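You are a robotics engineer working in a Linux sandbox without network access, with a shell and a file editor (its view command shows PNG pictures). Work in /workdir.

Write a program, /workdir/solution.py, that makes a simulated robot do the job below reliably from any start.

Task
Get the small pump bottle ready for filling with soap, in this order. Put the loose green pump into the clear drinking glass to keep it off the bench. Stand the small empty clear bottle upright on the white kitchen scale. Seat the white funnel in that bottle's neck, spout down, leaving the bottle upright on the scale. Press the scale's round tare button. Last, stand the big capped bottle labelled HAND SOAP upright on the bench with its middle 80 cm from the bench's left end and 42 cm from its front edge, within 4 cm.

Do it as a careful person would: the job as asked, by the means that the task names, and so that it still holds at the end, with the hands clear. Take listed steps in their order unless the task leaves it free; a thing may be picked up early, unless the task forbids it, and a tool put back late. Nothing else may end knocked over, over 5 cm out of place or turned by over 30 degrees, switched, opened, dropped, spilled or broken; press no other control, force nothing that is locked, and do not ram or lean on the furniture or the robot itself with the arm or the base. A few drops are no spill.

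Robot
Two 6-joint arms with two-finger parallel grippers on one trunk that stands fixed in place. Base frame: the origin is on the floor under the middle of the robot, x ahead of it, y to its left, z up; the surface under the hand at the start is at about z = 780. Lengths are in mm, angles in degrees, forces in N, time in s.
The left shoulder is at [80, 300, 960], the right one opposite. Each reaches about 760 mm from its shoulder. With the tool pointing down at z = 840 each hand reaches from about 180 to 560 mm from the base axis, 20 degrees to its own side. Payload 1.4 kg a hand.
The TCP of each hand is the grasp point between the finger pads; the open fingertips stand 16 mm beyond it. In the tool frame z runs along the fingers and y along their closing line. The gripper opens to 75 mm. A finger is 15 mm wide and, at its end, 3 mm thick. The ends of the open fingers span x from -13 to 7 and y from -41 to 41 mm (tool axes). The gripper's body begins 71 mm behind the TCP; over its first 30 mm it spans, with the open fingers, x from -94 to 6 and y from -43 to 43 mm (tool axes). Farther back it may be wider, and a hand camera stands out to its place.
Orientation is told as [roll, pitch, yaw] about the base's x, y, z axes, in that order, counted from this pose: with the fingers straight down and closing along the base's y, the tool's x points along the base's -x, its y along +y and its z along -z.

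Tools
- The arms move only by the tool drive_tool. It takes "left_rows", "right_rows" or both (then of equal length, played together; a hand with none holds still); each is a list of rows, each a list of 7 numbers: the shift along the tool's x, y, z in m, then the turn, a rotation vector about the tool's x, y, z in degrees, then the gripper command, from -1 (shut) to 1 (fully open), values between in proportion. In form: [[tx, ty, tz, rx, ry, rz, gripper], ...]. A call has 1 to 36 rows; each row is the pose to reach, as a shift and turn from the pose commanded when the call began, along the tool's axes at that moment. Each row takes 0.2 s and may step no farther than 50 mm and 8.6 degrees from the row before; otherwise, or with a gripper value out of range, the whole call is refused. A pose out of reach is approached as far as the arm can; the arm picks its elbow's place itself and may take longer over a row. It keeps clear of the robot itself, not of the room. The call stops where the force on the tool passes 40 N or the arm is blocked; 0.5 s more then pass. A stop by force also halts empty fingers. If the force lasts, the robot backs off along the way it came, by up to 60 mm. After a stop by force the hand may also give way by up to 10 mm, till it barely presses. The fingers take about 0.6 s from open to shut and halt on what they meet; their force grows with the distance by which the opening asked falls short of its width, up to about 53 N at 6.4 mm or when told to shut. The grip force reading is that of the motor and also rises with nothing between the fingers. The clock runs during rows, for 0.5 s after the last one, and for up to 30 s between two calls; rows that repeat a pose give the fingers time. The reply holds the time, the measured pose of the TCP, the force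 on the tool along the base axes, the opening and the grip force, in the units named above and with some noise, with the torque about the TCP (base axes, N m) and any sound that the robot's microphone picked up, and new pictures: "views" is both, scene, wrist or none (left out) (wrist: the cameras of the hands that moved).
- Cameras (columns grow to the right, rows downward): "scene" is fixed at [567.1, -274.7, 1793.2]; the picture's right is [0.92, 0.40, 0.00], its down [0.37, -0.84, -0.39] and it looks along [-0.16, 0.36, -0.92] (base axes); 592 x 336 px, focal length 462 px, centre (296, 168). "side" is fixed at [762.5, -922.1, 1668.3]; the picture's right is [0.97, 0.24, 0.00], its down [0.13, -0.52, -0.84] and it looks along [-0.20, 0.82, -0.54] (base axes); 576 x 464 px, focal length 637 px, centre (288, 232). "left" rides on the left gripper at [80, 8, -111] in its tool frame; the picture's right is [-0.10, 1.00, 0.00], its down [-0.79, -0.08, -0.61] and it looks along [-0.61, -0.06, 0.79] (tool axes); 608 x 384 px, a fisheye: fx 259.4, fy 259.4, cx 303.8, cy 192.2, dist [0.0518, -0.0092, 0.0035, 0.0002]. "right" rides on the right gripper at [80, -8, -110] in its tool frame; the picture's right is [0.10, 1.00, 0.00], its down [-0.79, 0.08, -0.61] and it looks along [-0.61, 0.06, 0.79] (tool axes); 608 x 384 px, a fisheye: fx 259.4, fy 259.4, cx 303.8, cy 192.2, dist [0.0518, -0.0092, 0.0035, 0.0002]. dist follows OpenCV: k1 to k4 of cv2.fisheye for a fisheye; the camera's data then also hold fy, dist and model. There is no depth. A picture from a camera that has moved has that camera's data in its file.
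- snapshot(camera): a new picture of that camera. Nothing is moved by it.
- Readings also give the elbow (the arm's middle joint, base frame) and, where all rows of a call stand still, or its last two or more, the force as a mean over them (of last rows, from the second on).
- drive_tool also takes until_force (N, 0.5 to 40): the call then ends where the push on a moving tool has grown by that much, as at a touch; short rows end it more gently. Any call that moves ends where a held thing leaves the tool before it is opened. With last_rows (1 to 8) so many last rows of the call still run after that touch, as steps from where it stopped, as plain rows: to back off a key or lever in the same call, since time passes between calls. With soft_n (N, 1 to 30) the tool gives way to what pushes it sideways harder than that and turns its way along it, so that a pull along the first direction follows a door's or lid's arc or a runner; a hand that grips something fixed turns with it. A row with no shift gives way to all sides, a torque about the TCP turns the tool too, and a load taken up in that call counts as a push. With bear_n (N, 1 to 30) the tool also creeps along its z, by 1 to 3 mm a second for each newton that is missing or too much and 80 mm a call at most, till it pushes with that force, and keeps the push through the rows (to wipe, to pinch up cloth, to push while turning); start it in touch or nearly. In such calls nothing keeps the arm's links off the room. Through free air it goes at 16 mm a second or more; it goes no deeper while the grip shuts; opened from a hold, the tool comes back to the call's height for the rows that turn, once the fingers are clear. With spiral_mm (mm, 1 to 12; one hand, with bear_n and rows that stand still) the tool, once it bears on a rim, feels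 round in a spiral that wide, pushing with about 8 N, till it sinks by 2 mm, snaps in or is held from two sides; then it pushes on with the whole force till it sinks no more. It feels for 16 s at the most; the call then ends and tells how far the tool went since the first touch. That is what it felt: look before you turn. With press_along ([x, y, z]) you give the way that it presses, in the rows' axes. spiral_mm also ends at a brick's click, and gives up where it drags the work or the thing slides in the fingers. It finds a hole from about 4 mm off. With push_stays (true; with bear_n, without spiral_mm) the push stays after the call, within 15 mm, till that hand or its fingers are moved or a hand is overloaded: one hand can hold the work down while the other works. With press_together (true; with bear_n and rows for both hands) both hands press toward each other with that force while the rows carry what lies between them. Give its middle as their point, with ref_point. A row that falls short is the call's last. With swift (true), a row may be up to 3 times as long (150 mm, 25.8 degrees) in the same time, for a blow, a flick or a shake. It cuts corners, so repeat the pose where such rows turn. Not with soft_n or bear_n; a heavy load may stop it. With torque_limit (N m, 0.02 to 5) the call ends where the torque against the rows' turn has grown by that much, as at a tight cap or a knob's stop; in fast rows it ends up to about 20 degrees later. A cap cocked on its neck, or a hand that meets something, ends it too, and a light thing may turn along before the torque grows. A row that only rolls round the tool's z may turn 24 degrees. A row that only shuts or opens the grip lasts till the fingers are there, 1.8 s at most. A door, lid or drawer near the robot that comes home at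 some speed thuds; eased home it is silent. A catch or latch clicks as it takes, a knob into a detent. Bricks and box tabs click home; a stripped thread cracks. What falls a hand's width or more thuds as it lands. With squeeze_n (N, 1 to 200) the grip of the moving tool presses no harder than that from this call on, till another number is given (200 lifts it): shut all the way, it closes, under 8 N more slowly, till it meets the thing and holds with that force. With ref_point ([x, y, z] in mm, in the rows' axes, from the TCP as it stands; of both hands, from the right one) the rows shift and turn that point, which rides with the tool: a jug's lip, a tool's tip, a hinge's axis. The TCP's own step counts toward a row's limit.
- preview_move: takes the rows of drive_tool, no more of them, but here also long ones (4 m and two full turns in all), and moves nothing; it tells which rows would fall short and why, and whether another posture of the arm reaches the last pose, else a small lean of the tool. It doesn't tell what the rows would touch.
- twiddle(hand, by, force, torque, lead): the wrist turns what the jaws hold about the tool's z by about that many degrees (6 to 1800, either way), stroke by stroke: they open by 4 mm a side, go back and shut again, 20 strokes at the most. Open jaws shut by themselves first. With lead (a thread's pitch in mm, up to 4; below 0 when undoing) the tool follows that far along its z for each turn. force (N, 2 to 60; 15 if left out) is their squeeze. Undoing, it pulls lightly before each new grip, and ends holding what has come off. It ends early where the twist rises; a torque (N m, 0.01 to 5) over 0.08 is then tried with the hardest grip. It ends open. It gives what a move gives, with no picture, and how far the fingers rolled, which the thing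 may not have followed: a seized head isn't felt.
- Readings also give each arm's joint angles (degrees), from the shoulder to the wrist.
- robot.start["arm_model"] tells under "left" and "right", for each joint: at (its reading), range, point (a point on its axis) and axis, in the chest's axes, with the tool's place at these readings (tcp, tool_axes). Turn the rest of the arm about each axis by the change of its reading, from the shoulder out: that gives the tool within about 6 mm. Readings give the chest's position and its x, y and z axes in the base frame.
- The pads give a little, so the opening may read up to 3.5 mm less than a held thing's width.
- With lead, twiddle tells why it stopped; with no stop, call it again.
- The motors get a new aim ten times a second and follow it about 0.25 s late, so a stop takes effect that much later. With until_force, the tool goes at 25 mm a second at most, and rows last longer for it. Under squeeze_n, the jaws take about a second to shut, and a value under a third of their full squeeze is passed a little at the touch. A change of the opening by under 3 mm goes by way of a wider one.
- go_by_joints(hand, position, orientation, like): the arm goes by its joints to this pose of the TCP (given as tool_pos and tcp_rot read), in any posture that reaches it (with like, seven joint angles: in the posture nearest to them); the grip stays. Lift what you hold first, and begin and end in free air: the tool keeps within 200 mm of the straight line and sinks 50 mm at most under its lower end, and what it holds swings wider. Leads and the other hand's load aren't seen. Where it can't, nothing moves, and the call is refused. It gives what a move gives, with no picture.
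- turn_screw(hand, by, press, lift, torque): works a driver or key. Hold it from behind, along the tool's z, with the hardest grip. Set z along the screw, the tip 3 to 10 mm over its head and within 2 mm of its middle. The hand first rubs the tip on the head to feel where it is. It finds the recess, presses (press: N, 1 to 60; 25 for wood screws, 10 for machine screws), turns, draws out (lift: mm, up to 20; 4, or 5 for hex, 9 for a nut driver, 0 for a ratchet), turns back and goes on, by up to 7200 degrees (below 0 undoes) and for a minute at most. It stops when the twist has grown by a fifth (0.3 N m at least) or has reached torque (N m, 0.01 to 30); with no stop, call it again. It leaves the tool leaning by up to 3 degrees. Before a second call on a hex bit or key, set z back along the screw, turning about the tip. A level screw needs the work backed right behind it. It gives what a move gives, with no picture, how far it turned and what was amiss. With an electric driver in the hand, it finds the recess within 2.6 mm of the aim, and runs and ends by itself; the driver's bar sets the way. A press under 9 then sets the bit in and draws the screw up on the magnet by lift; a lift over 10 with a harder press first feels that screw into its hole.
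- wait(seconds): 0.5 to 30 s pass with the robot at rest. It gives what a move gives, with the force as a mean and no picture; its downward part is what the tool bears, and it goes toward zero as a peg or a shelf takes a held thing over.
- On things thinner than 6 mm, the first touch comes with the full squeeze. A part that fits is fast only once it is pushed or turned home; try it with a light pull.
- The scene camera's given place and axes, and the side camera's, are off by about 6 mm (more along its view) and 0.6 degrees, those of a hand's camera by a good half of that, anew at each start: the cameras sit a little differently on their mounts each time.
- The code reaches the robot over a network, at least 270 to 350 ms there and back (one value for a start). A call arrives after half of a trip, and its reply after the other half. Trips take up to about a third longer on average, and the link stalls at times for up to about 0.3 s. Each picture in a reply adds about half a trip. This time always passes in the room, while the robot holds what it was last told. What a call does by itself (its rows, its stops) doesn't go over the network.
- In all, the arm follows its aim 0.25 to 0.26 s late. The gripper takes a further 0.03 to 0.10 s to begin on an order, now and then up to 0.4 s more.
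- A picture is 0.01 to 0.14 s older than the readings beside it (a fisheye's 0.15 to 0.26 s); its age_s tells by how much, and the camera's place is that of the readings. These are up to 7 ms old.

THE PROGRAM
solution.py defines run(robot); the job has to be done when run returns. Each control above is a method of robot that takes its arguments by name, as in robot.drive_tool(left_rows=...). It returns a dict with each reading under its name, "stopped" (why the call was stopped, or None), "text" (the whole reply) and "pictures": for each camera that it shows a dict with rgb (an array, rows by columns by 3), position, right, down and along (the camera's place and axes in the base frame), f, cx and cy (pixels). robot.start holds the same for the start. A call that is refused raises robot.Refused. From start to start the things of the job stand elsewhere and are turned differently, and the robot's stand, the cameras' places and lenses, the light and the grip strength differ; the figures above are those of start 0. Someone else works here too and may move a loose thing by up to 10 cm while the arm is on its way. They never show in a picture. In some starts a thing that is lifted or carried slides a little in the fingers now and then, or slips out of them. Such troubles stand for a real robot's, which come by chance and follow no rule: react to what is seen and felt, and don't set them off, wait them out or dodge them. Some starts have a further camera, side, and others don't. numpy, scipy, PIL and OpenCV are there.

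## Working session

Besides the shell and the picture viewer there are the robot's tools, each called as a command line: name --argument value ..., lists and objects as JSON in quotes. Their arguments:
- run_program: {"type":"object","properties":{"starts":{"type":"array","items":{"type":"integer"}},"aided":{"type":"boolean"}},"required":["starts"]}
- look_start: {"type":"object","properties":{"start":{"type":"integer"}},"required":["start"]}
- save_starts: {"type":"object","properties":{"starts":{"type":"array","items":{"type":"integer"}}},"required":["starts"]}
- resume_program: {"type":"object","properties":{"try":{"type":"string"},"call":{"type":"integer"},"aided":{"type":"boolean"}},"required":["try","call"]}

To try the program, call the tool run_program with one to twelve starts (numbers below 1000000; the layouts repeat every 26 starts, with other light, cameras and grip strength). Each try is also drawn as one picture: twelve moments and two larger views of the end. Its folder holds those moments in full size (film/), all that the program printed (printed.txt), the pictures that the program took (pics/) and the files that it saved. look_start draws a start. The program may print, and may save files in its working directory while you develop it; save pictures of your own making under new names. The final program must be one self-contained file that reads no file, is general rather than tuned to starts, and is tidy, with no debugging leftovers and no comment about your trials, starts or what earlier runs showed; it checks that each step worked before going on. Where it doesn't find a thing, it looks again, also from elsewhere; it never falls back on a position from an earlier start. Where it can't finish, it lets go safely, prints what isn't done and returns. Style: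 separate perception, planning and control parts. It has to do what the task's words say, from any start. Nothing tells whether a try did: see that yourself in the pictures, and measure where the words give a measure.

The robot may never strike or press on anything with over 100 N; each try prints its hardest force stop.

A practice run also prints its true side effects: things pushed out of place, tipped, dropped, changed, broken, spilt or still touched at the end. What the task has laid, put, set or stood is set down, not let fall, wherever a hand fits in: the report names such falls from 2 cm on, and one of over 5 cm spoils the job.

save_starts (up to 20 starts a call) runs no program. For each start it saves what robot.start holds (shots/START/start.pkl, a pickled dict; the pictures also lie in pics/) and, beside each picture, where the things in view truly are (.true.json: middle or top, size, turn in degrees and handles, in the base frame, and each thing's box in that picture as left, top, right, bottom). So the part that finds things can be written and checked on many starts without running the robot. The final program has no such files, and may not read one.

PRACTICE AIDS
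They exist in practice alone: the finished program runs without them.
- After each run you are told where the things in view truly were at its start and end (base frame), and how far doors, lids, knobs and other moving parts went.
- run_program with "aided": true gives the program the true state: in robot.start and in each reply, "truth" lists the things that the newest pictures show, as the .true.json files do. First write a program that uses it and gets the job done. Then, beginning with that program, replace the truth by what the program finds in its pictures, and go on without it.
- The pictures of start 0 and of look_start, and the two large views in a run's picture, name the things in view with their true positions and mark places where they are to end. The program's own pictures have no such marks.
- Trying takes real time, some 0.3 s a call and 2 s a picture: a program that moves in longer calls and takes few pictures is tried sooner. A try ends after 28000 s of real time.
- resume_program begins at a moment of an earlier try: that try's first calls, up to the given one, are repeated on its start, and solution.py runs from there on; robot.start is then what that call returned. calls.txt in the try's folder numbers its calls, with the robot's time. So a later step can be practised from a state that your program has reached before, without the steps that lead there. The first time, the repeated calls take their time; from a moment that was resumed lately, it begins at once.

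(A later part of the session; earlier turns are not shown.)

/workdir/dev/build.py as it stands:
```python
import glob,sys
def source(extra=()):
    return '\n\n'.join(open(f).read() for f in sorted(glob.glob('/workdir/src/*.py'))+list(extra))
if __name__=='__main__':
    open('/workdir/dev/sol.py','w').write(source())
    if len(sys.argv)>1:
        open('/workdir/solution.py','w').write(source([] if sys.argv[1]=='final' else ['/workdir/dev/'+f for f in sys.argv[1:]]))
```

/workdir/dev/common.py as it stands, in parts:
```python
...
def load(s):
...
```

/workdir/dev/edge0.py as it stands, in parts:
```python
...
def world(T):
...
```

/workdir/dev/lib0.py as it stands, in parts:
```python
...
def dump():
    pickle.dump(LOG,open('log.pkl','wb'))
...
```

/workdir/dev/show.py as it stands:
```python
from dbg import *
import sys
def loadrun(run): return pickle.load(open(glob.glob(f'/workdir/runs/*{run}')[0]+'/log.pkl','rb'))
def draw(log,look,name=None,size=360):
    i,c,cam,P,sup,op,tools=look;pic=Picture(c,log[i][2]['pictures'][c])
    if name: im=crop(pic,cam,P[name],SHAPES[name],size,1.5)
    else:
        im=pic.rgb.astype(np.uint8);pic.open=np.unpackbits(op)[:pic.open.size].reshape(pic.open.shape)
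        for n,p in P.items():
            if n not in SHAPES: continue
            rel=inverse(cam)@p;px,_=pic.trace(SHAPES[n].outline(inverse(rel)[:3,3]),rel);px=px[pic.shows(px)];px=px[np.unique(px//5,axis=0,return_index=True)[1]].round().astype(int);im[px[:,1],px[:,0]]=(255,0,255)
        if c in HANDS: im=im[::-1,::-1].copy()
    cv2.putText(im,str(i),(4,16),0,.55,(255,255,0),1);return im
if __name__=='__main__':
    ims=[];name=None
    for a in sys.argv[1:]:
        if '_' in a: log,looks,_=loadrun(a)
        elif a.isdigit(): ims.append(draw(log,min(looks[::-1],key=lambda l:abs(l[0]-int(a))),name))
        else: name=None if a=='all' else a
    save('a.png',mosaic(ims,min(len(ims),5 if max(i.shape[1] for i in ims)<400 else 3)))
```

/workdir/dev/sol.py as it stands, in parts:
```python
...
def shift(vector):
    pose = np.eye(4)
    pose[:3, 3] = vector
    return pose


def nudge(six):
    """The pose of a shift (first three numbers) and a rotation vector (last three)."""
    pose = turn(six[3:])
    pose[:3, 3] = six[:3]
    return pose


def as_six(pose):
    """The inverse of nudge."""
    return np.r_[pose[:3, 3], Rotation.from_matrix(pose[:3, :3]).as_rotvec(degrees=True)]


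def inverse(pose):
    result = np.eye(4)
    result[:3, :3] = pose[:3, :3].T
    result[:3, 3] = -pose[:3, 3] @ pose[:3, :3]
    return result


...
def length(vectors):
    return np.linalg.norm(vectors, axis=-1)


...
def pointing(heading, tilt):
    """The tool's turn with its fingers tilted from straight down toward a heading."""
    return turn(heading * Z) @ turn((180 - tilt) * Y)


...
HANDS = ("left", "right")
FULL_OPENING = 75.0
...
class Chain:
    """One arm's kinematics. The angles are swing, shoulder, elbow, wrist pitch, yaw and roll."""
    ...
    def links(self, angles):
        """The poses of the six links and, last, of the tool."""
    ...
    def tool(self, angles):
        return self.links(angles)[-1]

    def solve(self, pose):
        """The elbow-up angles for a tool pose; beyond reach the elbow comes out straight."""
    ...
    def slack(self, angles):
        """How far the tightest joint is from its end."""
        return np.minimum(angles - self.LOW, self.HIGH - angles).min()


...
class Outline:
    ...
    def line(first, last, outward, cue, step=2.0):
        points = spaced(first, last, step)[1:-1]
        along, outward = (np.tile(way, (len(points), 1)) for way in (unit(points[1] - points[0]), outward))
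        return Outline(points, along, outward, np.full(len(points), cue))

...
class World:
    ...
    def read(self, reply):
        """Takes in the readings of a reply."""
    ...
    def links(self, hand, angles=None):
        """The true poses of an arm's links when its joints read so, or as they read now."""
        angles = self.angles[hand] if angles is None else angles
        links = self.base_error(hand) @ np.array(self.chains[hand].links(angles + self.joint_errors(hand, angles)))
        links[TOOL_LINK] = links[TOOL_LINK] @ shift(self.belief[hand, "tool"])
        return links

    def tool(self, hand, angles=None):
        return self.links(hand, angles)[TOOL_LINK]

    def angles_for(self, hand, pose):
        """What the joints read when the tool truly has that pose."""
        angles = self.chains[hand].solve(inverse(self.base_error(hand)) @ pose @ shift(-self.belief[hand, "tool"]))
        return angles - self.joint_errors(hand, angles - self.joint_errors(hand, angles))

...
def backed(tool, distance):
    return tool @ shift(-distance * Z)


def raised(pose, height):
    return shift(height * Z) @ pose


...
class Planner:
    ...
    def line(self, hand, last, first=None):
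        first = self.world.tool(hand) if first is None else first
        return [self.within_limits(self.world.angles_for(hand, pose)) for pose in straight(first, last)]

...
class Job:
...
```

```bash
cd /workdir/dev; export OMP_NUM_THREADS=1; grep -A40 "PICK soap" ../runs/008_start4/trace.txt | cut -c1-140 | grep -v look | tail -22; cat > /workdir/src/g_control.py <<'E'
# ======================================================================================
# Control
# ======================================================================================


class Arm:
    """Drives one arm along joint paths, leading its soft joints by what their friction holds back."""

    FRICTION = np.array([0.25, 0.65, 0.45, 0.33, 0.28, 0.25])
    SAG = np.array([0.0, -0.15, 0.0, 0.0, 0.0, 0.0])
    TAKE_UP = 0.3
    ROWS_PER_CALL = 36

    def __init__(self, robot, world, hand):
        self.robot, self.world, self.hand, self.chain = robot, world, hand, world.chains[hand]
        self.commanded = self.chain.tool(world.angles[hand])
        self.opening, self.reply = FULL_OPENING, robot.start

    def send(self, poses, **options):
        """Commands one row for each pose; tells whether the arm went through all of them."""
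        for first in range(0, len(poses), self.ROWS_PER_CALL):
            part = poses[first:first + self.ROWS_PER_CALL]
            rows = [np.r_[as_six(inverse(self.commanded) @ pose) / np.repeat((1000, 1), 3),
                          2 * self.opening / FULL_OPENING - 1].tolist() for pose in part]
            self.reply = self.robot.drive_tool(**{self.hand + "_rows": rows}, **options)
            self.world.read(self.reply)
            self.commanded = part[-1]
            if self.reply["stopped"] or "out of reach" in self.reply["text"]:
                self.commanded = self.chain.tool(self.world.angles[self.hand])
                return False
        return True

    def follow(self, path, step, **options):
        """Goes along joint angles, easing in and out, by about step mm a row at the fastest."""
        path = np.vstack([self.world.angles[self.hand], *path])
        tools = [self.chain.tool(angles) for angles in path]
        changes = np.array([as_six(inverse(a) @ b) for a, b in itertools.pairwise(tools)])
        travel = np.r_[0, np.cumsum(np.maximum(length(changes[:, :3]), 5.5 * length(changes[:, 3:])))]
        count = int(travel[-1] / step) + 3
        paces = np.minimum(3, np.minimum(np.arange(count), np.arange(count)[::-1]) + 1)
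        marks = travel[-1] * np.cumsum(paces) / paces.sum()
        rows = np.stack([np.interp(marks, travel, column) for column in path.T], axis=1)
        poses, lead = [self.commanded], self.chain.solve(self.commanded) - path[0]
        for previous, angles in itertools.pairwise([path[0], *rows]):
            wanted = self.SAG + np.sign(angles - previous) * self.FRICTION
            lead = wanted + (lead - wanted) * np.exp(-abs(angles - previous) / self.TAKE_UP)
            poses += self.small_steps(poses[-1], self.chain.tool(angles + lead))
        return self.send(poses[1:] + poses[-1:], **options)

    @staticmethod
    def small_steps(first, last):
        change = as_six(inverse(first) @ last)
        count = int(max(length(change[:3]) / 48, length(change[3:]) / 8.2)) + 1
        return [first @ nudge(change * share) for share in np.linspace(0, 1, count + 1)[1:]]

    def grip(self, opening, **options):
        self.opening = opening
        self.send([self.commanded] * 2, **options)
E
cat > x3.py <<'E'
import pickle
def run(robot):
    job=Job(robot);w=job.world;out=[];rng=np.random.default_rng(int(robot.start['left_tool_pos'][0]*10));P=job.planner
    def mv(tag,h,T,step):
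        arm=job.arms[h];b=w.angles[h];lead=arm.chain.solve(arm.commanded)-b;path=P.line(h,T);arm.follow(path,step)
        out.append((tag,h,b,lead,np.array(path),arm.chain.solve(arm.commanded),w.angles[h],w.tool(h)[:3,3]-T[:3,3],w.force[h]))
    for h,s in (('right',-1),('left',1)):
        for i in range(7):
            while True:
                T=shift((rng.uniform(330,680),s*rng.uniform(250,400),rng.uniform(1050,1080)))@pointing(rng.uniform(-25,25),rng.uniform(20,70))
                if all(w.chains[h].slack(w.angles_for(h,t))>8 for t in (T,raised(T,-50))): break
            mv('far',h,T,30)
            for k in range(2):
                T=shift(rng.normal(0,1,3))@(raised(T,-15) if i%2 else backed(T,-20))
                mv('near',h,T,5)
                for n in range(6):
                    t=w.tool(h);e=T[:3,3]-t[:3,3]
                    if length(e)<0.8: break
                    mv('fix',h,shift(e)@t,5)
    pickle.dump(out,open('x.pkl','wb'))
E
python build.py x3.py
```

```text
178   move right t 350.8 [707.8 -82.7 954.4] err [2.  0.3 5.7] F [-15.8  -3.5  -2.5] w 74.6
179   move right t 352.5 [702.6 -81.7 942.5] err [-3.1  0.9 -6.4] F [-1.7 -2.1  0.9] w 74.6
180   move right t 354.1 [710.1 -82.8 953.9] err [ 4.4 -0.2  5. ] F [-2.3 -1.   0.5] w 74.6
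181   move right t 355.8 [701.9 -81.4 941.4] err [-3.9  1.2 -7.5] F [ 7.8  1.6 -0.7] w 74.6
182   move right t 357.5 [709.1 -83.1 957.2] err [ 3.3 -0.6  8.2] F [-3.   0.5  0. ] w 74.6
184   move right t 359.8 [703.9 -81.8 945. ] err [-2.   1.1 -3.9] F [ 7.7  2.3 -0.8] w 74.6
185   move right t 361.5 [705.4 -85.1 945.4] err [-0.6 -2.2 -3.6] F [-4.9 -1.1 -0.9] w 74.6
186   move right t 363.2 [707.8 -80.8 957.9] err [1.9 2.1 9. ] F [-0.9  0.   0.6] w 74.6
187   move right t 364.8 [704.8 -85.1 943.6] err [-1.2 -2.2 -5.3] F [ 5.1  2.3 -0.4] w 74.6
188   move right t 366.5 [705.3 -80.7 952.3] err [-0.6  2.1  3.3] F [ 4.5  1.1 -1.3] w 74.6
189   grip (0,) w 31.7 55.0
191   move right t 370.9 [698.6 -83.  955. ] err [ -7.   -2.3 -19.5] F [-6.6 -2.9 -3.9] w 31.7
192 PUT_DOWN soap right
193   move right t 374.7 [ 629.4 -198.   954.3] err [ -5.1   2.5 -15. ] F [ 3.3  1.  -2.2] w 31.7
195   move right t 377.2 [ 630.4 -200.2  954. ] err [-4.1  0.2 -6. ] F [ 1.8  1.7 -1.7] w 31.7
196   move right t 378.9 [ 631.6 -206.1  954.8] err [-2.9 -5.7 -5.1] F [-5.6  0.2 -3.1] w 31.7
197   move right t 380.6 [ 630.6 -199.9  954.5] err [-3.9  0.5 -5.4] F [ 3.4  0.3 -0.9] w 31.7
198   move right t 382.2 [ 631.8 -202.3  955.8] err [-2.7 -2.  -4.1] F [-4.7 -1.1 -4.7] w 31.7
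199   move right t 383.9 [ 630.5 -199.3  955.4] err [-4.   1.  -4.6] F [-2.2 -1.5 -4.8] w 31.7
201   move right t 386.7 [ 635.3 -201.4  952.8] err [ 0.6 -1.3  3.7] F [-1.5  0.4  1. ] w 31.7
203   grip (75.0,) w 74.9 0.1
205   move right t 392.8 [ 578.7 -212.4 1007.5] err [ 7.1  0.5 19.6] F [ 5.8  1.1 -0.5] w 74.9
```

run_program --starts '[0,4]' --aided true

```text
start 0: the program ran to its end; ended at 284 s after 147 calls; force stops 0; side effects: none; picture: runs/011_start0/film.png
truly, at the start (base frame, mm): green pump middle [420.0, 15.0, 794.0], turned 0.0 degrees; tumbler middle [283.0, 107.0, 826.0], turned -18.0 degrees; clear bottle middle [546.0, 134.0, 844.0], turned 62.0 degrees; kitchen scale pan top [498.0, 280.0, 798.0], turned -90.0 degrees; small funnel middle [607.0, -4.0, 816.0], turned -61.0 degrees; kitchen scale tare button middle [394.0, 225.0, 799.0], slid to -0.0 (shut 0.0, open 2.0); soap refill bottle middle [701.0, 139.0, 868.0], turned -89.0 degrees; bench top [730.0, 0.0, 780.0], turned -90.0 degrees; kitchen scale middle [480.0, 280.0, 789.0], turned -90.0 degrees; mug middle [570.0, -340.0, 827.0], turned -115.0 degrees; mug middle [550.0, -490.0, 827.0], turned -75.0 degrees; green pump head middle [415.0, -70.0, 792.0], slid to -0.0 (shut 0.0, open 11.0); refill bottle cap middle [701.0, 139.0, 950.0], turned -89.0 degrees; teaspoon middle [760.0, -330.0, 787.0], turned -6.0 degrees; face cloth middle [651.0, 599.0, 783.0], its own corners [[488.0, 749.0, 783.0], [501.0, 447.0, 783.0], [805.0, 455.0, 783.0], [791.0, 757.0, 783.0]], 100% lying open; night light middle [562.0, -666.0, 800.0], turned 110.0 degrees
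truly, at the end (base frame, mm): green pump middle [420.0, 15.0, 794.0], turned 0.0 degrees; tumbler middle [283.0, 107.0, 826.0], turned -18.0 degrees; clear bottle middle [546.0, 134.0, 844.0], turned 62.0 degrees; kitchen scale pan top [498.0, 280.0, 798.0], turned -90.0 degrees; small funnel middle [607.0, -4.0, 816.0], turned -61.0 degrees; kitchen scale tare button middle [394.0, 225.0, 799.0], slid to -0.0 (shut 0.0, open 2.0); soap refill bottle middle [701.0, 139.0, 868.0], turned -89.0 degrees; bench top [730.0, 0.0, 780.0], turned -90.0 degrees; refill bottle cap middle [701.0, 139.0, 950.0], turned -89.0 degrees; mug middle [550.0, -490.0, 827.0], turned -75.0 degrees; mug middle [570.0, -340.0, 827.0], turned -115.0 degrees; kitchen scale middle [480.0, 280.0, 789.0], turned -90.0 degrees; face cloth middle [651.0, 599.0, 783.0], its own corners [[488.0, 749.0, 783.0], [501.0, 447.0, 783.0], [805.0, 455.0, 783.0], [791.0, 757.0, 783.0]], 100% lying open; refill bottle cap middle [920.0, 190.0, 950.0], turned -100.0 degrees; green pump head middle [415.0, -70.0, 792.0], slid to -0.0 (shut 0.0, open 11.0); night light middle [562.0, -666.0, 800.0], turned 110.0 degrees
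truly, parts that move: kitchen scale tare button slides from 0 (shut) to 2 (open) mm: -0 at the start, -0 to -0 on the way, -0 at the end; green pump head slides from 0 (shut) to 11 (open) mm: -0 at the start, -0 to -0 on the way, -0 at the end; kettle lid turns from 0 (shut) to 82 (open) degrees: -0 at the start, -0 to -0 on the way, -0 at the end; kettle switch turns from 0 (shut) to 14 (open) degrees: 0 at the start, 0 to 0 on the way, 0 at the end

start 4: the program ran to its end; ended at 247 s after 124 calls; force stops 0; side effects: none; picture: runs/011_start4/film.png
truly, at the start (base frame, mm): green pump middle [420.0, -185.0, 794.0], turned 0.0 degrees; tumbler middle [317.0, -100.0, 826.0], turned 98.0 degrees; clear bottle middle [565.0, -63.0, 844.0], turned -125.0 degrees; kitchen scale pan top [498.0, 80.0, 798.0], turned -90.0 degrees; small funnel middle [571.0, -225.0, 816.0], turned 84.0 degrees; kitchen scale tare button middle [394.0, 25.0, 799.0], slid to -0.0 (shut 0.0, open 2.0); soap refill bottle middle [714.0, -79.0, 868.0], turned -130.0 degrees; bench top [730.0, -200.0, 780.0], turned -90.0 degrees; green pump head middle [415.0, -270.0, 792.0], slid to -0.0 (shut 0.0, open 11.0); kitchen scale middle [480.0, 80.0, 789.0], turned -90.0 degrees; face cloth middle [651.0, 399.0, 783.0], its own corners [[488.0, 549.0, 783.0], [501.0, 247.0, 783.0], [805.0, 255.0, 783.0], [791.0, 557.0, 783.0]], 100% lying open; mug middle [570.0, -540.0, 827.0], turned -115.0 degrees; refill bottle cap middle [714.0, -79.0, 950.0], turned -130.0 degrees; mug middle [550.0, -690.0, 827.0], turned -75.0 degrees
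truly, at the end (base frame, mm): green pump middle [420.0, -185.0, 794.0], turned 0.0 degrees; tumbler middle [317.0, -100.0, 826.0], turned 98.0 degrees; clear bottle middle [565.0, -63.0, 844.0], turned -125.0 degrees; kitchen scale pan top [498.0, 80.0, 798.0], turned -90.0 degrees; small funnel middle [571.0, -225.0, 816.0], turned 84.0 degrees; kitchen scale tare button middle [394.0, 25.0, 799.0], slid to -0.0 (shut 0.0, open 2.0); soap refill bottle middle [714.0, -79.0, 868.0], turned -130.0 degrees; bench top [730.0, -200.0, 780.0], turned -90.0 degrees; green pump head middle [415.0, -270.0, 792.0], slid to -0.0 (shut 0.0, open 11.0); face cloth middle [651.0, 399.0, 783.0], its own corners [[488.0, 549.0, 783.0], [501.0, 247.0, 783.0], [805.0, 255.0, 783.0], [791.0, 557.0, 783.0]], 100% lying open; mug middle [570.0, -540.0, 827.0], turned -115.0 degrees; small spray bottle trigger middle [915.0, 520.0, 960.0], turned to -0.0 degrees (shut 0.0, open 20.0); mug middle [550.0, -690.0, 827.0], turned -75.0 degrees; small spray bottle middle [920.0, 490.0, 892.0], turned -80.0 degrees; kitchen scale middle [480.0, 80.0, 789.0], turned -90.0 degrees; sponge middle [910.0, 300.0, 796.0]
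truly, parts that move: kitchen scale tare button slides from 0 (shut) to 2 (open) mm: -0 at the start, -0 to -0 on the way, -0 at the end; green pump head slides from 0 (shut) to 11 (open) mm: -0 at the start, -0 to -0 on the way, -0 at the end; small spray bottle trigger turns from 0 (shut) to 20 (open) degrees: -0 at the start, -0 to -0 on the way, -0 at the end
```

```bash
cd /workdir/dev; export OMP_NUM_THREADS=1; cat > t23.py <<'E'
from show import *
np.set_printoptions(precision=1)
for f in sorted(glob.glob(f'/workdir/runs/{sys.argv[1]}_*/x.pkl')):
    O=pickle.load(open(f,'rb'));s=''
    for o in O:
        s+={'far':'\n','near':' | ','fix':' '}[o[0]]+(str(o[7]) if o[0]!='fix' else '%.1f'%length(o[7]))
    print(s)
E
python t23.py 011
```

```text
[-1.6 -0.1  0.4] | [ 0.2  0.9 -0.9] 0.9 0.9 0.7 | [-0.2  0.3 -1. ] 2.4 1.2 0.4
[-0.9  0.3  2.2] | [-1.1  0.4  2.1] 1.4 2.0 1.9 1.5 0.3 | [-1.6  0.5  2.5] 1.4 2.5 1.7 0.6
[-1.4  1.1  2.1] | [-1.5  1.   2.5] 6.8 2.1 5.4 25.3 33.0 45.1 | [ -4.6   0.7 -31.7] 21.7 47.2 58.4 66.4 68.9 88.2
[ -2.5   0.9 -10.2] | [-1.5 -0.3 -0.4] 0.9 0.9 0.9 1.2 0.6 | [-1.2  0.3 -0.7] 3.3 2.5 1.4 0.9 0.9 0.9
[-1.7  0.3 -0.9] | [-1.7  0.8  0.9] 2.1 0.8 0.9 1.2 0.7 | [-0.9  0.3  0.8] 1.0 1.0 1.0 0.6
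[-1.6  1.4  2.2] | [-0.5 -0.8 -1.2] 1.0 0.7 | [-1.   0.5  1.3] 0.9 1.4 0.6
[-0.2  1.1 -1.3] | [-0.5  0.4 -0.8] 2.0 1.3 1.4 1.0 1.0 0.8 | [-0.6  0.6 -0.6] 1.1 0.5
[-1.6 -0.6  1.8] | [-0.4  0.2 -2. ] 2.9 2.9 2.7 0.7 | [-0.6  0.1 -1.3] 1.4 1.1 0.6
[-0.1 -0.2 -0.3] | [-1.2  0.4  0.5] 1.2 1.4 0.6 | [-1.  -0.4  0.8] 1.2 0.5
[-1.9 -0.2  0.9] | [1.3 0.1 1.7] 1.9 1.7 1.6 0.8 | [-1.2 -0.3 -2.3] 1.1 1.6 1.2 0.8 0.3
[-0.4 -0.9  2.2] | [-1.3  0.5  0.6] 3.0 2.4 2.1 1.6 1.2 1.4 | [-0.9 -0.1  2. ] 1.7 2.3 1.9 1.5 0.5
[-0.5  0.7 -1. ] | [-0.4  0.4 -1.1] 1.2 0.5 | [-0.8  0.1 -1.4] 1.7 0.7
[-0.2 -1.   0.5] | [-0.3  0.3 -0.4] | [-1.5 -0.4 -0.1] 0.8 1.6 0.7
[-0.7  0.2 -0.5] | [-2.2 -0.6 -1.3] 1.9 0.5 | [-1.6 -0.6 -2.4] 1.4 1.7 1.4 0.6

[-1.9 -0.1  2. ] | [-0.2 -0.6 -0.8] 1.3 1.3 1.3 1.2 1.2 0.7 | [-1.1  0.1 -0.9] 2.1 0.1
[-0.8  0.   2. ] | [-1.3 -0.1  1.4] 1.1 0.2 | [-0.7  0.9 -0.6] 1.0 1.3 0.4
[-1.3 -0.2  2.2] | [-0.6  0.8  2. ] 2.3 0.9 0.7 | [ -5.7   0.4 -19.6] 21.0 41.5 56.6 54.7 57.9 74.7
[ -3.4   0.4 -13.3] | [-0.3 -1.5 -0.7] 0.7 | [-0.2 -0.2 -0.9] 0.8 1.1 2.3 0.8
[-0.2  0.8 -0.1] | [-0.6  1.2  0.2] 0.7 | [-1.1 -0.4 -0.4] 1.3 1.0 0.9 0.6
[-0.5  0.3  1.6] | [-0.5 -1.   0.1] 0.4 | [-0.4  0.2  1.9] 0.8 0.0
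[ 0.6 -0.1 -1.3] | [-0.   1.3 -0.5] 2.1 0.3 | [-0.3 -0.1 -1.3] 1.3 1.3 1.2 1.2 1.1 1.1
[-1.7 -0.6  1.9] | [-0.6  1.2 -2.1] 2.1 1.0 2.5 1.0 0.9 0.9 | [-0.4  0.5 -1.8] 2.1 1.2 1.5 0.6
[-0.5  0.4 -0.5] | [-0.8 -0.5  0. ] 0.7 | [-0.3 -0.2  0.4]
[-1.6 -0.1  0.2] | [-1.4 -0.4 -2.1] 1.2 1.0 0.4 | [-1.1 -0.  -0.7] 1.0 0.8
[-1.  -0.9  3.2] | [-0.6  0.  -1.7] 2.5 1.9 1.7 0.8 0.6 | [-1.4  0.3  2.4] 2.0 3.2 2.4 2.0 2.4 1.9
[-0.   0.4 -1.6] | [-1.   0.5 -0.5] 0.6 | [-0.3 -0.   0. ]
[-1.8 -0.8 -0.2] | [-1.5 -0.4  0.9] 0.6 | [-1.6  0.  -1. ] 1.3 1.2 1.4 1.3 1.7 1.6
[-1.4  0.8 -0. ] | [-2.  -0.7 -1. ] 0.6 | [-1.6 -1.1 -0.7] 1.3 1.1 0.6
```

```bash
cd /workdir/dev; export OMP_NUM_THREADS=1; cat > t24.py <<'E'
from show import *
np.set_printoptions(precision=1)
for f in sorted(glob.glob(f'/workdir/runs/{sys.argv[1]}_*/x.pkl')):
    O=pickle.load(open(f,'rb'));i=next(i for i,o in enumerate(O) if length(o[7])>5)
    for k,o in enumerate(O[i-2:i+6]): print(i-2+k+1,o[0],'want',o[4][-1],'cmd',o[5],'got',o[6],o[7],o[8])
E
python t24.py 011; sed -n 22,30p ../runs/011_start0/calls.txt | cut -c1-300
```

```text
22 far want [ -0.9  46.1  23.8  57.8 -20.4 -15.1] cmd [ -0.7  46.6  23.3  58.1 -20.7 -15.3] got [ -0.8  45.6  24.3  57.7 -20.2 -15. ] [-1.4  1.1  2.1] [-6.1  0.  -2.5]
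23 near want [ -0.   52.2  15.1  60.2 -19.7 -14.5] cmd [  0.2  52.7  14.6  60.5 -19.6 -14.3] got [ -0.   52.2  14.4  60.9 -20.2 -14.7] [-1.5  1.   2.5] [-4.7  0.3 -0.7]
24 fix want [ -0.1  52.6  14.3  60.7 -20.3 -14.7] cmd [ -0.   53.1  14.3  60.3 -19.9 -14.5] got [ -0.1  53.1  14.7  60.2 -20.2 -14.7] [ 1.6  0.1 -6.6] [-4.7 -0.2 -3.6]
25 fix want [ -0.1  54.3  10.8  62.9 -20.2 -14.7] cmd [ -0.1  54.8  10.3  63.3 -19.9 -14.6] got [ -0.1  54.4  11.   62.5 -20.  -14.6] [ 1.2 -0.1 -1.7] [2.4 0.1 2.7]
26 fix want [ -0.1  54.   11.4  62.6 -20.  -14.6] cmd [ -0.   53.5  11.6  63.3 -19.9 -14.5] got [ -0.1  54.8  10.4  63.7 -20.  -14.7] [-1.2  0.2 -5.2] [ 1.7 -0.1 -0.4]
27 fix want [ -0.1  59.5   3.   69.5 -20.1 -14.7] cmd [ -0.1  60.    2.6  69.8 -19.9 -14.6] got [ -0.   58.3   6.1  67.9 -20.  -14.6] [ -4.8   0.3 -24.8] [-2.8  0.9 -0.7]
28 fix want [ -0.1  59.2   3.   73.2 -20.  -14.6] cmd [ -0.1  58.5   2.5  73.5 -20.  -14.6] got [ -0.   58.6   4.3  72.7 -19.9 -14.6] [-17.9   0.4 -27.7] [ 5.  -0.4 -0.2]
29 fix want [ -0.1  59.1   3.   76.5 -20.  -14.6] cmd [ -0.2  58.4   2.5  76.8 -20.  -14.7] got [ -0.1  58.    5.   75.8 -19.9 -14.5] [-30.5  -0.4 -33.2] [ 3.9 -0.9 -0.2]
23 fix want [ -0.1  51.7  16.2  59.4 -20.  -14.8] cmd [  0.   50.9  16.6  59.1 -19.9 -14.6] got [ -0.   52.4  14.6  60.4 -19.9 -14.8] [0.2 0.4 0.8] [ 3.3 -0.3  1.8]
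24 fix want [ -0.1  52.   15.5  59.8 -20.  -14.8] cmd [ -0.1  51.   16.1  59.3 -20.  -14.7] got [ -0.1  51.7  16.2  59.3 -20.1 -14.8] [ 0.2 -0.6  0.4] [7.4 0.2 2.5]
25 near want [  0.6  61.4   3.   65.9 -19.2 -14.1] cmd [  0.9  61.9   2.6  66.2 -18.9 -13.9] got [  0.7  60.5   4.7  65.  -19.  -13.9] [ -5.7   0.4 -19.6] [-6.6 -0.3  0.3]
26 fix want [  0.6  61.2   3.   69.  -19.1 -14. ] cmd [  0.7  60.6   2.5  69.3 -19.  -13.9] got [  0.7  61.4   0.   70.4 -18.9 -13.9] [-16.4   0.1 -13.2] [-5.3 -0.9 -0.7]
27 fix want [  0.7  61.    3.   70.8 -19.  -13.9] cmd [  0.7  60.2   3.5  70.8 -19.1 -14. ] got [  0.7  62.8   0.   73.  -18.9 -13.9] [-23.8  -0.1 -34. ] [ 5.3  0.3 -0.3]
28 fix want [  0.7  60.8   3.   75.  -18.9 -13.9] cmd [  0.7  60.    3.5  75.3 -19.1 -14. ] got [  0.7  59.    7.2  73.3 -18.9 -14. ] [-39.2  -0.7 -40.8] [2.7 0.4 0.3]
29 fix want [  0.7  60.7   3.   78.9 -18.9 -13.9] cmd [  0.7  60.    2.5  79.2 -19.  -13.9] got [  0.7  60.4   0.   79.6 -18.9 -13.9] [-49.2  -0.3 -23.9] [-3.6 -1.   0. ]
30 fix want [  0.7  60.7   3.   79.3 -18.9 -14. ] cmd [  0.7  61.    3.5  78.9 -19.1 -14. ] got [  0.6  61.1   0.   79.7 -19.1 -14. ] [-48.8  -0.6 -31.3] [-0.4  0.5  2.6]
22 42.7 s drive_tool
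23 45.1 s drive_tool
24 46.7 s drive_tool
25 48.5 s drive_tool
26 50.2 s drive_tool
27 52.4 s drive_tool
28 55.0 s drive_tool
29 57.7 s drive_tool
30 61.5 s drive_tool
```

```bash
cd /workdir/dev; export OMP_NUM_THREADS=1; cat > t25.py <<'E'
from show import *
np.set_printoptions(precision=2)
st=load(0)[0];C={h:Chain(st,h) for h in HANDS}
def jac(c,q):
    L=c.links(q);p=L[-1][:3,3]
    return np.stack([np.cross(l[:3,:3]@a,p-l[:3,3]) for l,a in zip(L,c.AXES)],1)*np.pi/180
O=[o for f in sorted(glob.glob(f'/workdir/runs/{sys.argv[1]}_*/x.pkl')) for o in pickle.load(open(f,'rb')) if o[6][2]>20 and o[2][2]>20]
for tags in (('far','near'),('fix',)):
  for tau in (.2,.3,.5,.8):
    A=[];B=[]
    for tag,h,b,lead,path,cmd,got,e,F in O:
        if tag not in tags: continue
        c0=lead.copy();cs=np.zeros(6);cf=np.zeros(6)
        for p,q in itertools.pairwise([b,*path]):
            k=np.exp(-abs(q-p)/tau);c0*=k;cs=1+(cs-1)*k;cf=np.sign(q-p)+(cf-np.sign(q-p))*k
        J=jac(C[h],got)
        A.append(np.c_[J*cs,J*cf]);B.append(C[h].tool(cmd)[:3,3]-C[h].tool(got)[:3,3]-J@c0)
    A=np.vstack(A);B=np.concatenate(B);x0=np.r_[Arm.SAG,Arm.FRICTION]
    x=x0+np.linalg.solve(A.T@A+50*np.eye(12),A.T@(B-A@x0))
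    print(tags,tau,x,'rms before',np.sqrt(((B-A@x0).reshape(-1,3)**2).mean(0)),'after',np.sqrt(((B-A@x).reshape(-1,3)**2).mean(0)))
E
python t25.py 011
```

```text
('far', 'near') 0.2 [-0.02 -0.12  0.06 -0.19 -0.02  0.02  0.19  0.56  0.46  0.43  0.25  0.23] rms before [1.1  0.59 1.41] after [0.68 0.51 1.25]
('far', 'near') 0.3 [-0.02 -0.1   0.04 -0.17 -0.02  0.02  0.19  0.57  0.46  0.43  0.25  0.24] rms before [1.09 0.6  1.36] after [0.68 0.54 1.24]
('far', 'near') 0.5 [-0.01 -0.08 -0.02 -0.12 -0.    0.02  0.2   0.6   0.48  0.44  0.25  0.25] rms before [1.07 0.63 1.31] after [0.68 0.6  1.24]
('far', 'near') 0.8 [-0.01 -0.04 -0.1  -0.05  0.02  0.01  0.2   0.65  0.53  0.44  0.24  0.26] rms before [1.07 0.67 1.38] after [0.72 0.66 1.33]
('fix',) 0.2 [-0.02 -0.01 -0.16  0.03  0.01  0.    0.17  0.53  0.5   0.38  0.3   0.26] rms before [0.54 0.38 1.32] after [0.55 0.33 0.92]
('fix',) 0.3 [-0.02 -0.05 -0.17  0.05  0.   -0.    0.2   0.67  0.57  0.49  0.31  0.25] rms before [0.53 0.34 1.26] after [0.53 0.33 0.94]
('fix',) 0.5 [-0.02 -0.12 -0.21  0.12 -0.01 -0.01  0.25  0.91  0.65  0.6   0.3   0.25] rms before [0.58 0.33 1.43] after [0.56 0.33 1.17]
('fix',) 0.8 [-0.02 -0.19 -0.25  0.19 -0.01 -0.01  0.29  1.15  0.69  0.65  0.29  0.25] rms before [0.67 0.34 1.69] after [0.65 0.34 1.45]
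```

```bash
cd /workdir/dev; export OMP_NUM_THREADS=1; cat > t26.py <<'E'
from show import *
np.set_printoptions(precision=2)
O=pickle.load(open('/workdir/runs/010_start0/x.pkl','rb'))
c=Chain(load(0)[0],'right');T=[];L=[]
for tag,h,q,a,j,p,r,f,m in O:
    K=c.links(a);p=K[-1][:3,3]
    T.append([ (l[:3,:3]@x)@(np.cross(p-l[:3,3],f)/1000+m) for l,x in zip(K,c.AXES)]);L.append(q-a)
T=np.array(T);L=np.array(L)
for j in range(6): k=np.polyfit(L[:,j],T[:,j],1);print(j,k,'Nm/rad',k[0]*57.3,np.corrcoef(L[:,j],T[:,j])[0,1].round(2),(T[:,j]-np.polyval(k,L[:,j])).std().round(2))
E
python t26.py; grep -B3 -A14 "grip (0,)" ../runs/008_start5/trace.txt | tail -18 | cut -c1-170
```

```text
0 [-0.91  0.  ] Nm/rad -51.95991137058268 -0.72 0.25
1 [0.47 0.25] Nm/rad 27.09656267503249 0.57 0.48
2 [-1.87  0.44] Nm/rad -107.24700047459744 -0.8 0.83
3 [1.8  0.71] Nm/rad 102.87307698415665 0.77 0.64
4 [ 0.2  -0.01] Nm/rad 11.265500931767345 0.6 0.09
5 [-0.19  0.  ] Nm/rad -11.007783288344992 -0.8 0.04
187   move right t 345.5 [651.4 -28.9 954.8] err [ 2.6 -2.3  4.7] F [-6.5 -2.4 -0.6] w 74.8
188   move right t 347.1 [645.8 -25.7 940.8] err [-3.1  0.9 -9.3] F [ 2.   0.6 -1.4] w 74.8
189   move right t 348.9 [651.6 -29.3 961.7] err [ 2.7 -2.8 11.6] F [-0.4 -0.5 -1.6] w 74.8
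190   grip (0,) w 31.5 60.3
191   look right [-0.1  0.2  0.1] soa0.64 grip [ 149.8    1.4  104.8   27.4 -122.9  -13.5]
192   move right t 353.0 [648.3 -30.6 966.3] err [ -3.9  -1.9 -21. ] F [-8.5 -2.7 -0.1] w 31.5
193   look right [-0.   0.1  0. ] soa0.65 grip [ 149.5    1.8  105.9   27.8 -123.3  -13.2]
193 PUT_DOWN soap right
194   move right t 356.7 [ 564.3 -130.7  966.2] err [ -5.2  -0.4 -16.8] F [8.7 4.1 1.2] w 31.5
195   look right [-0.9  1.9  0. ] sca0.95 soa0.66 grip [ 149.2    1.9  106.2   27.7 -123.7  -13.3]
196   move right t 359.0 [ 562.8 -132.6  966.3] err [-7.3 -2.  -6.7] F [ 5.3  2.  -0.5] w 31.5
197   move right t 360.8 [ 572.6 -133.3  967. ] err [ 2.5 -2.7 -5.9] F [-5.2 -0.8 -5.1] w 31.5
198   move right t 362.4 [ 565.7 -130.1  966.8] err [-4.4  0.5 -6.2] F [ 5.5  1.6 -3.6] w 31.5
199   move right t 363.9 [ 572.1 -131.7  977. ] err [ 2.  -1.2  4. ] F [-3.9 -1.  -4.9] w 31.2
200   move right t 365.5 [ 565.8 -131.3  966.2] err [-4.3 -0.8 -6.8] F [ 2.8  0.6 -2.8] w 31.2
201   look right [ 0.5 -1.3 -0.6] sca0.95 soa0.65 grip [ 148.8    1.9  106.7   27.7 -123.8  -13.2]
202   move right t 367.9 [ 567.1 -130.2  964.6] err [-2.8  0.1  2.6] F [-1.8 -1.3 -1. ] w 31.2
203   look right [0.2 0.2 0.5] sca0.97 soa0.67 grip [ 148.6    1.9  107.1   27.8 -123.9  -13.3]
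```

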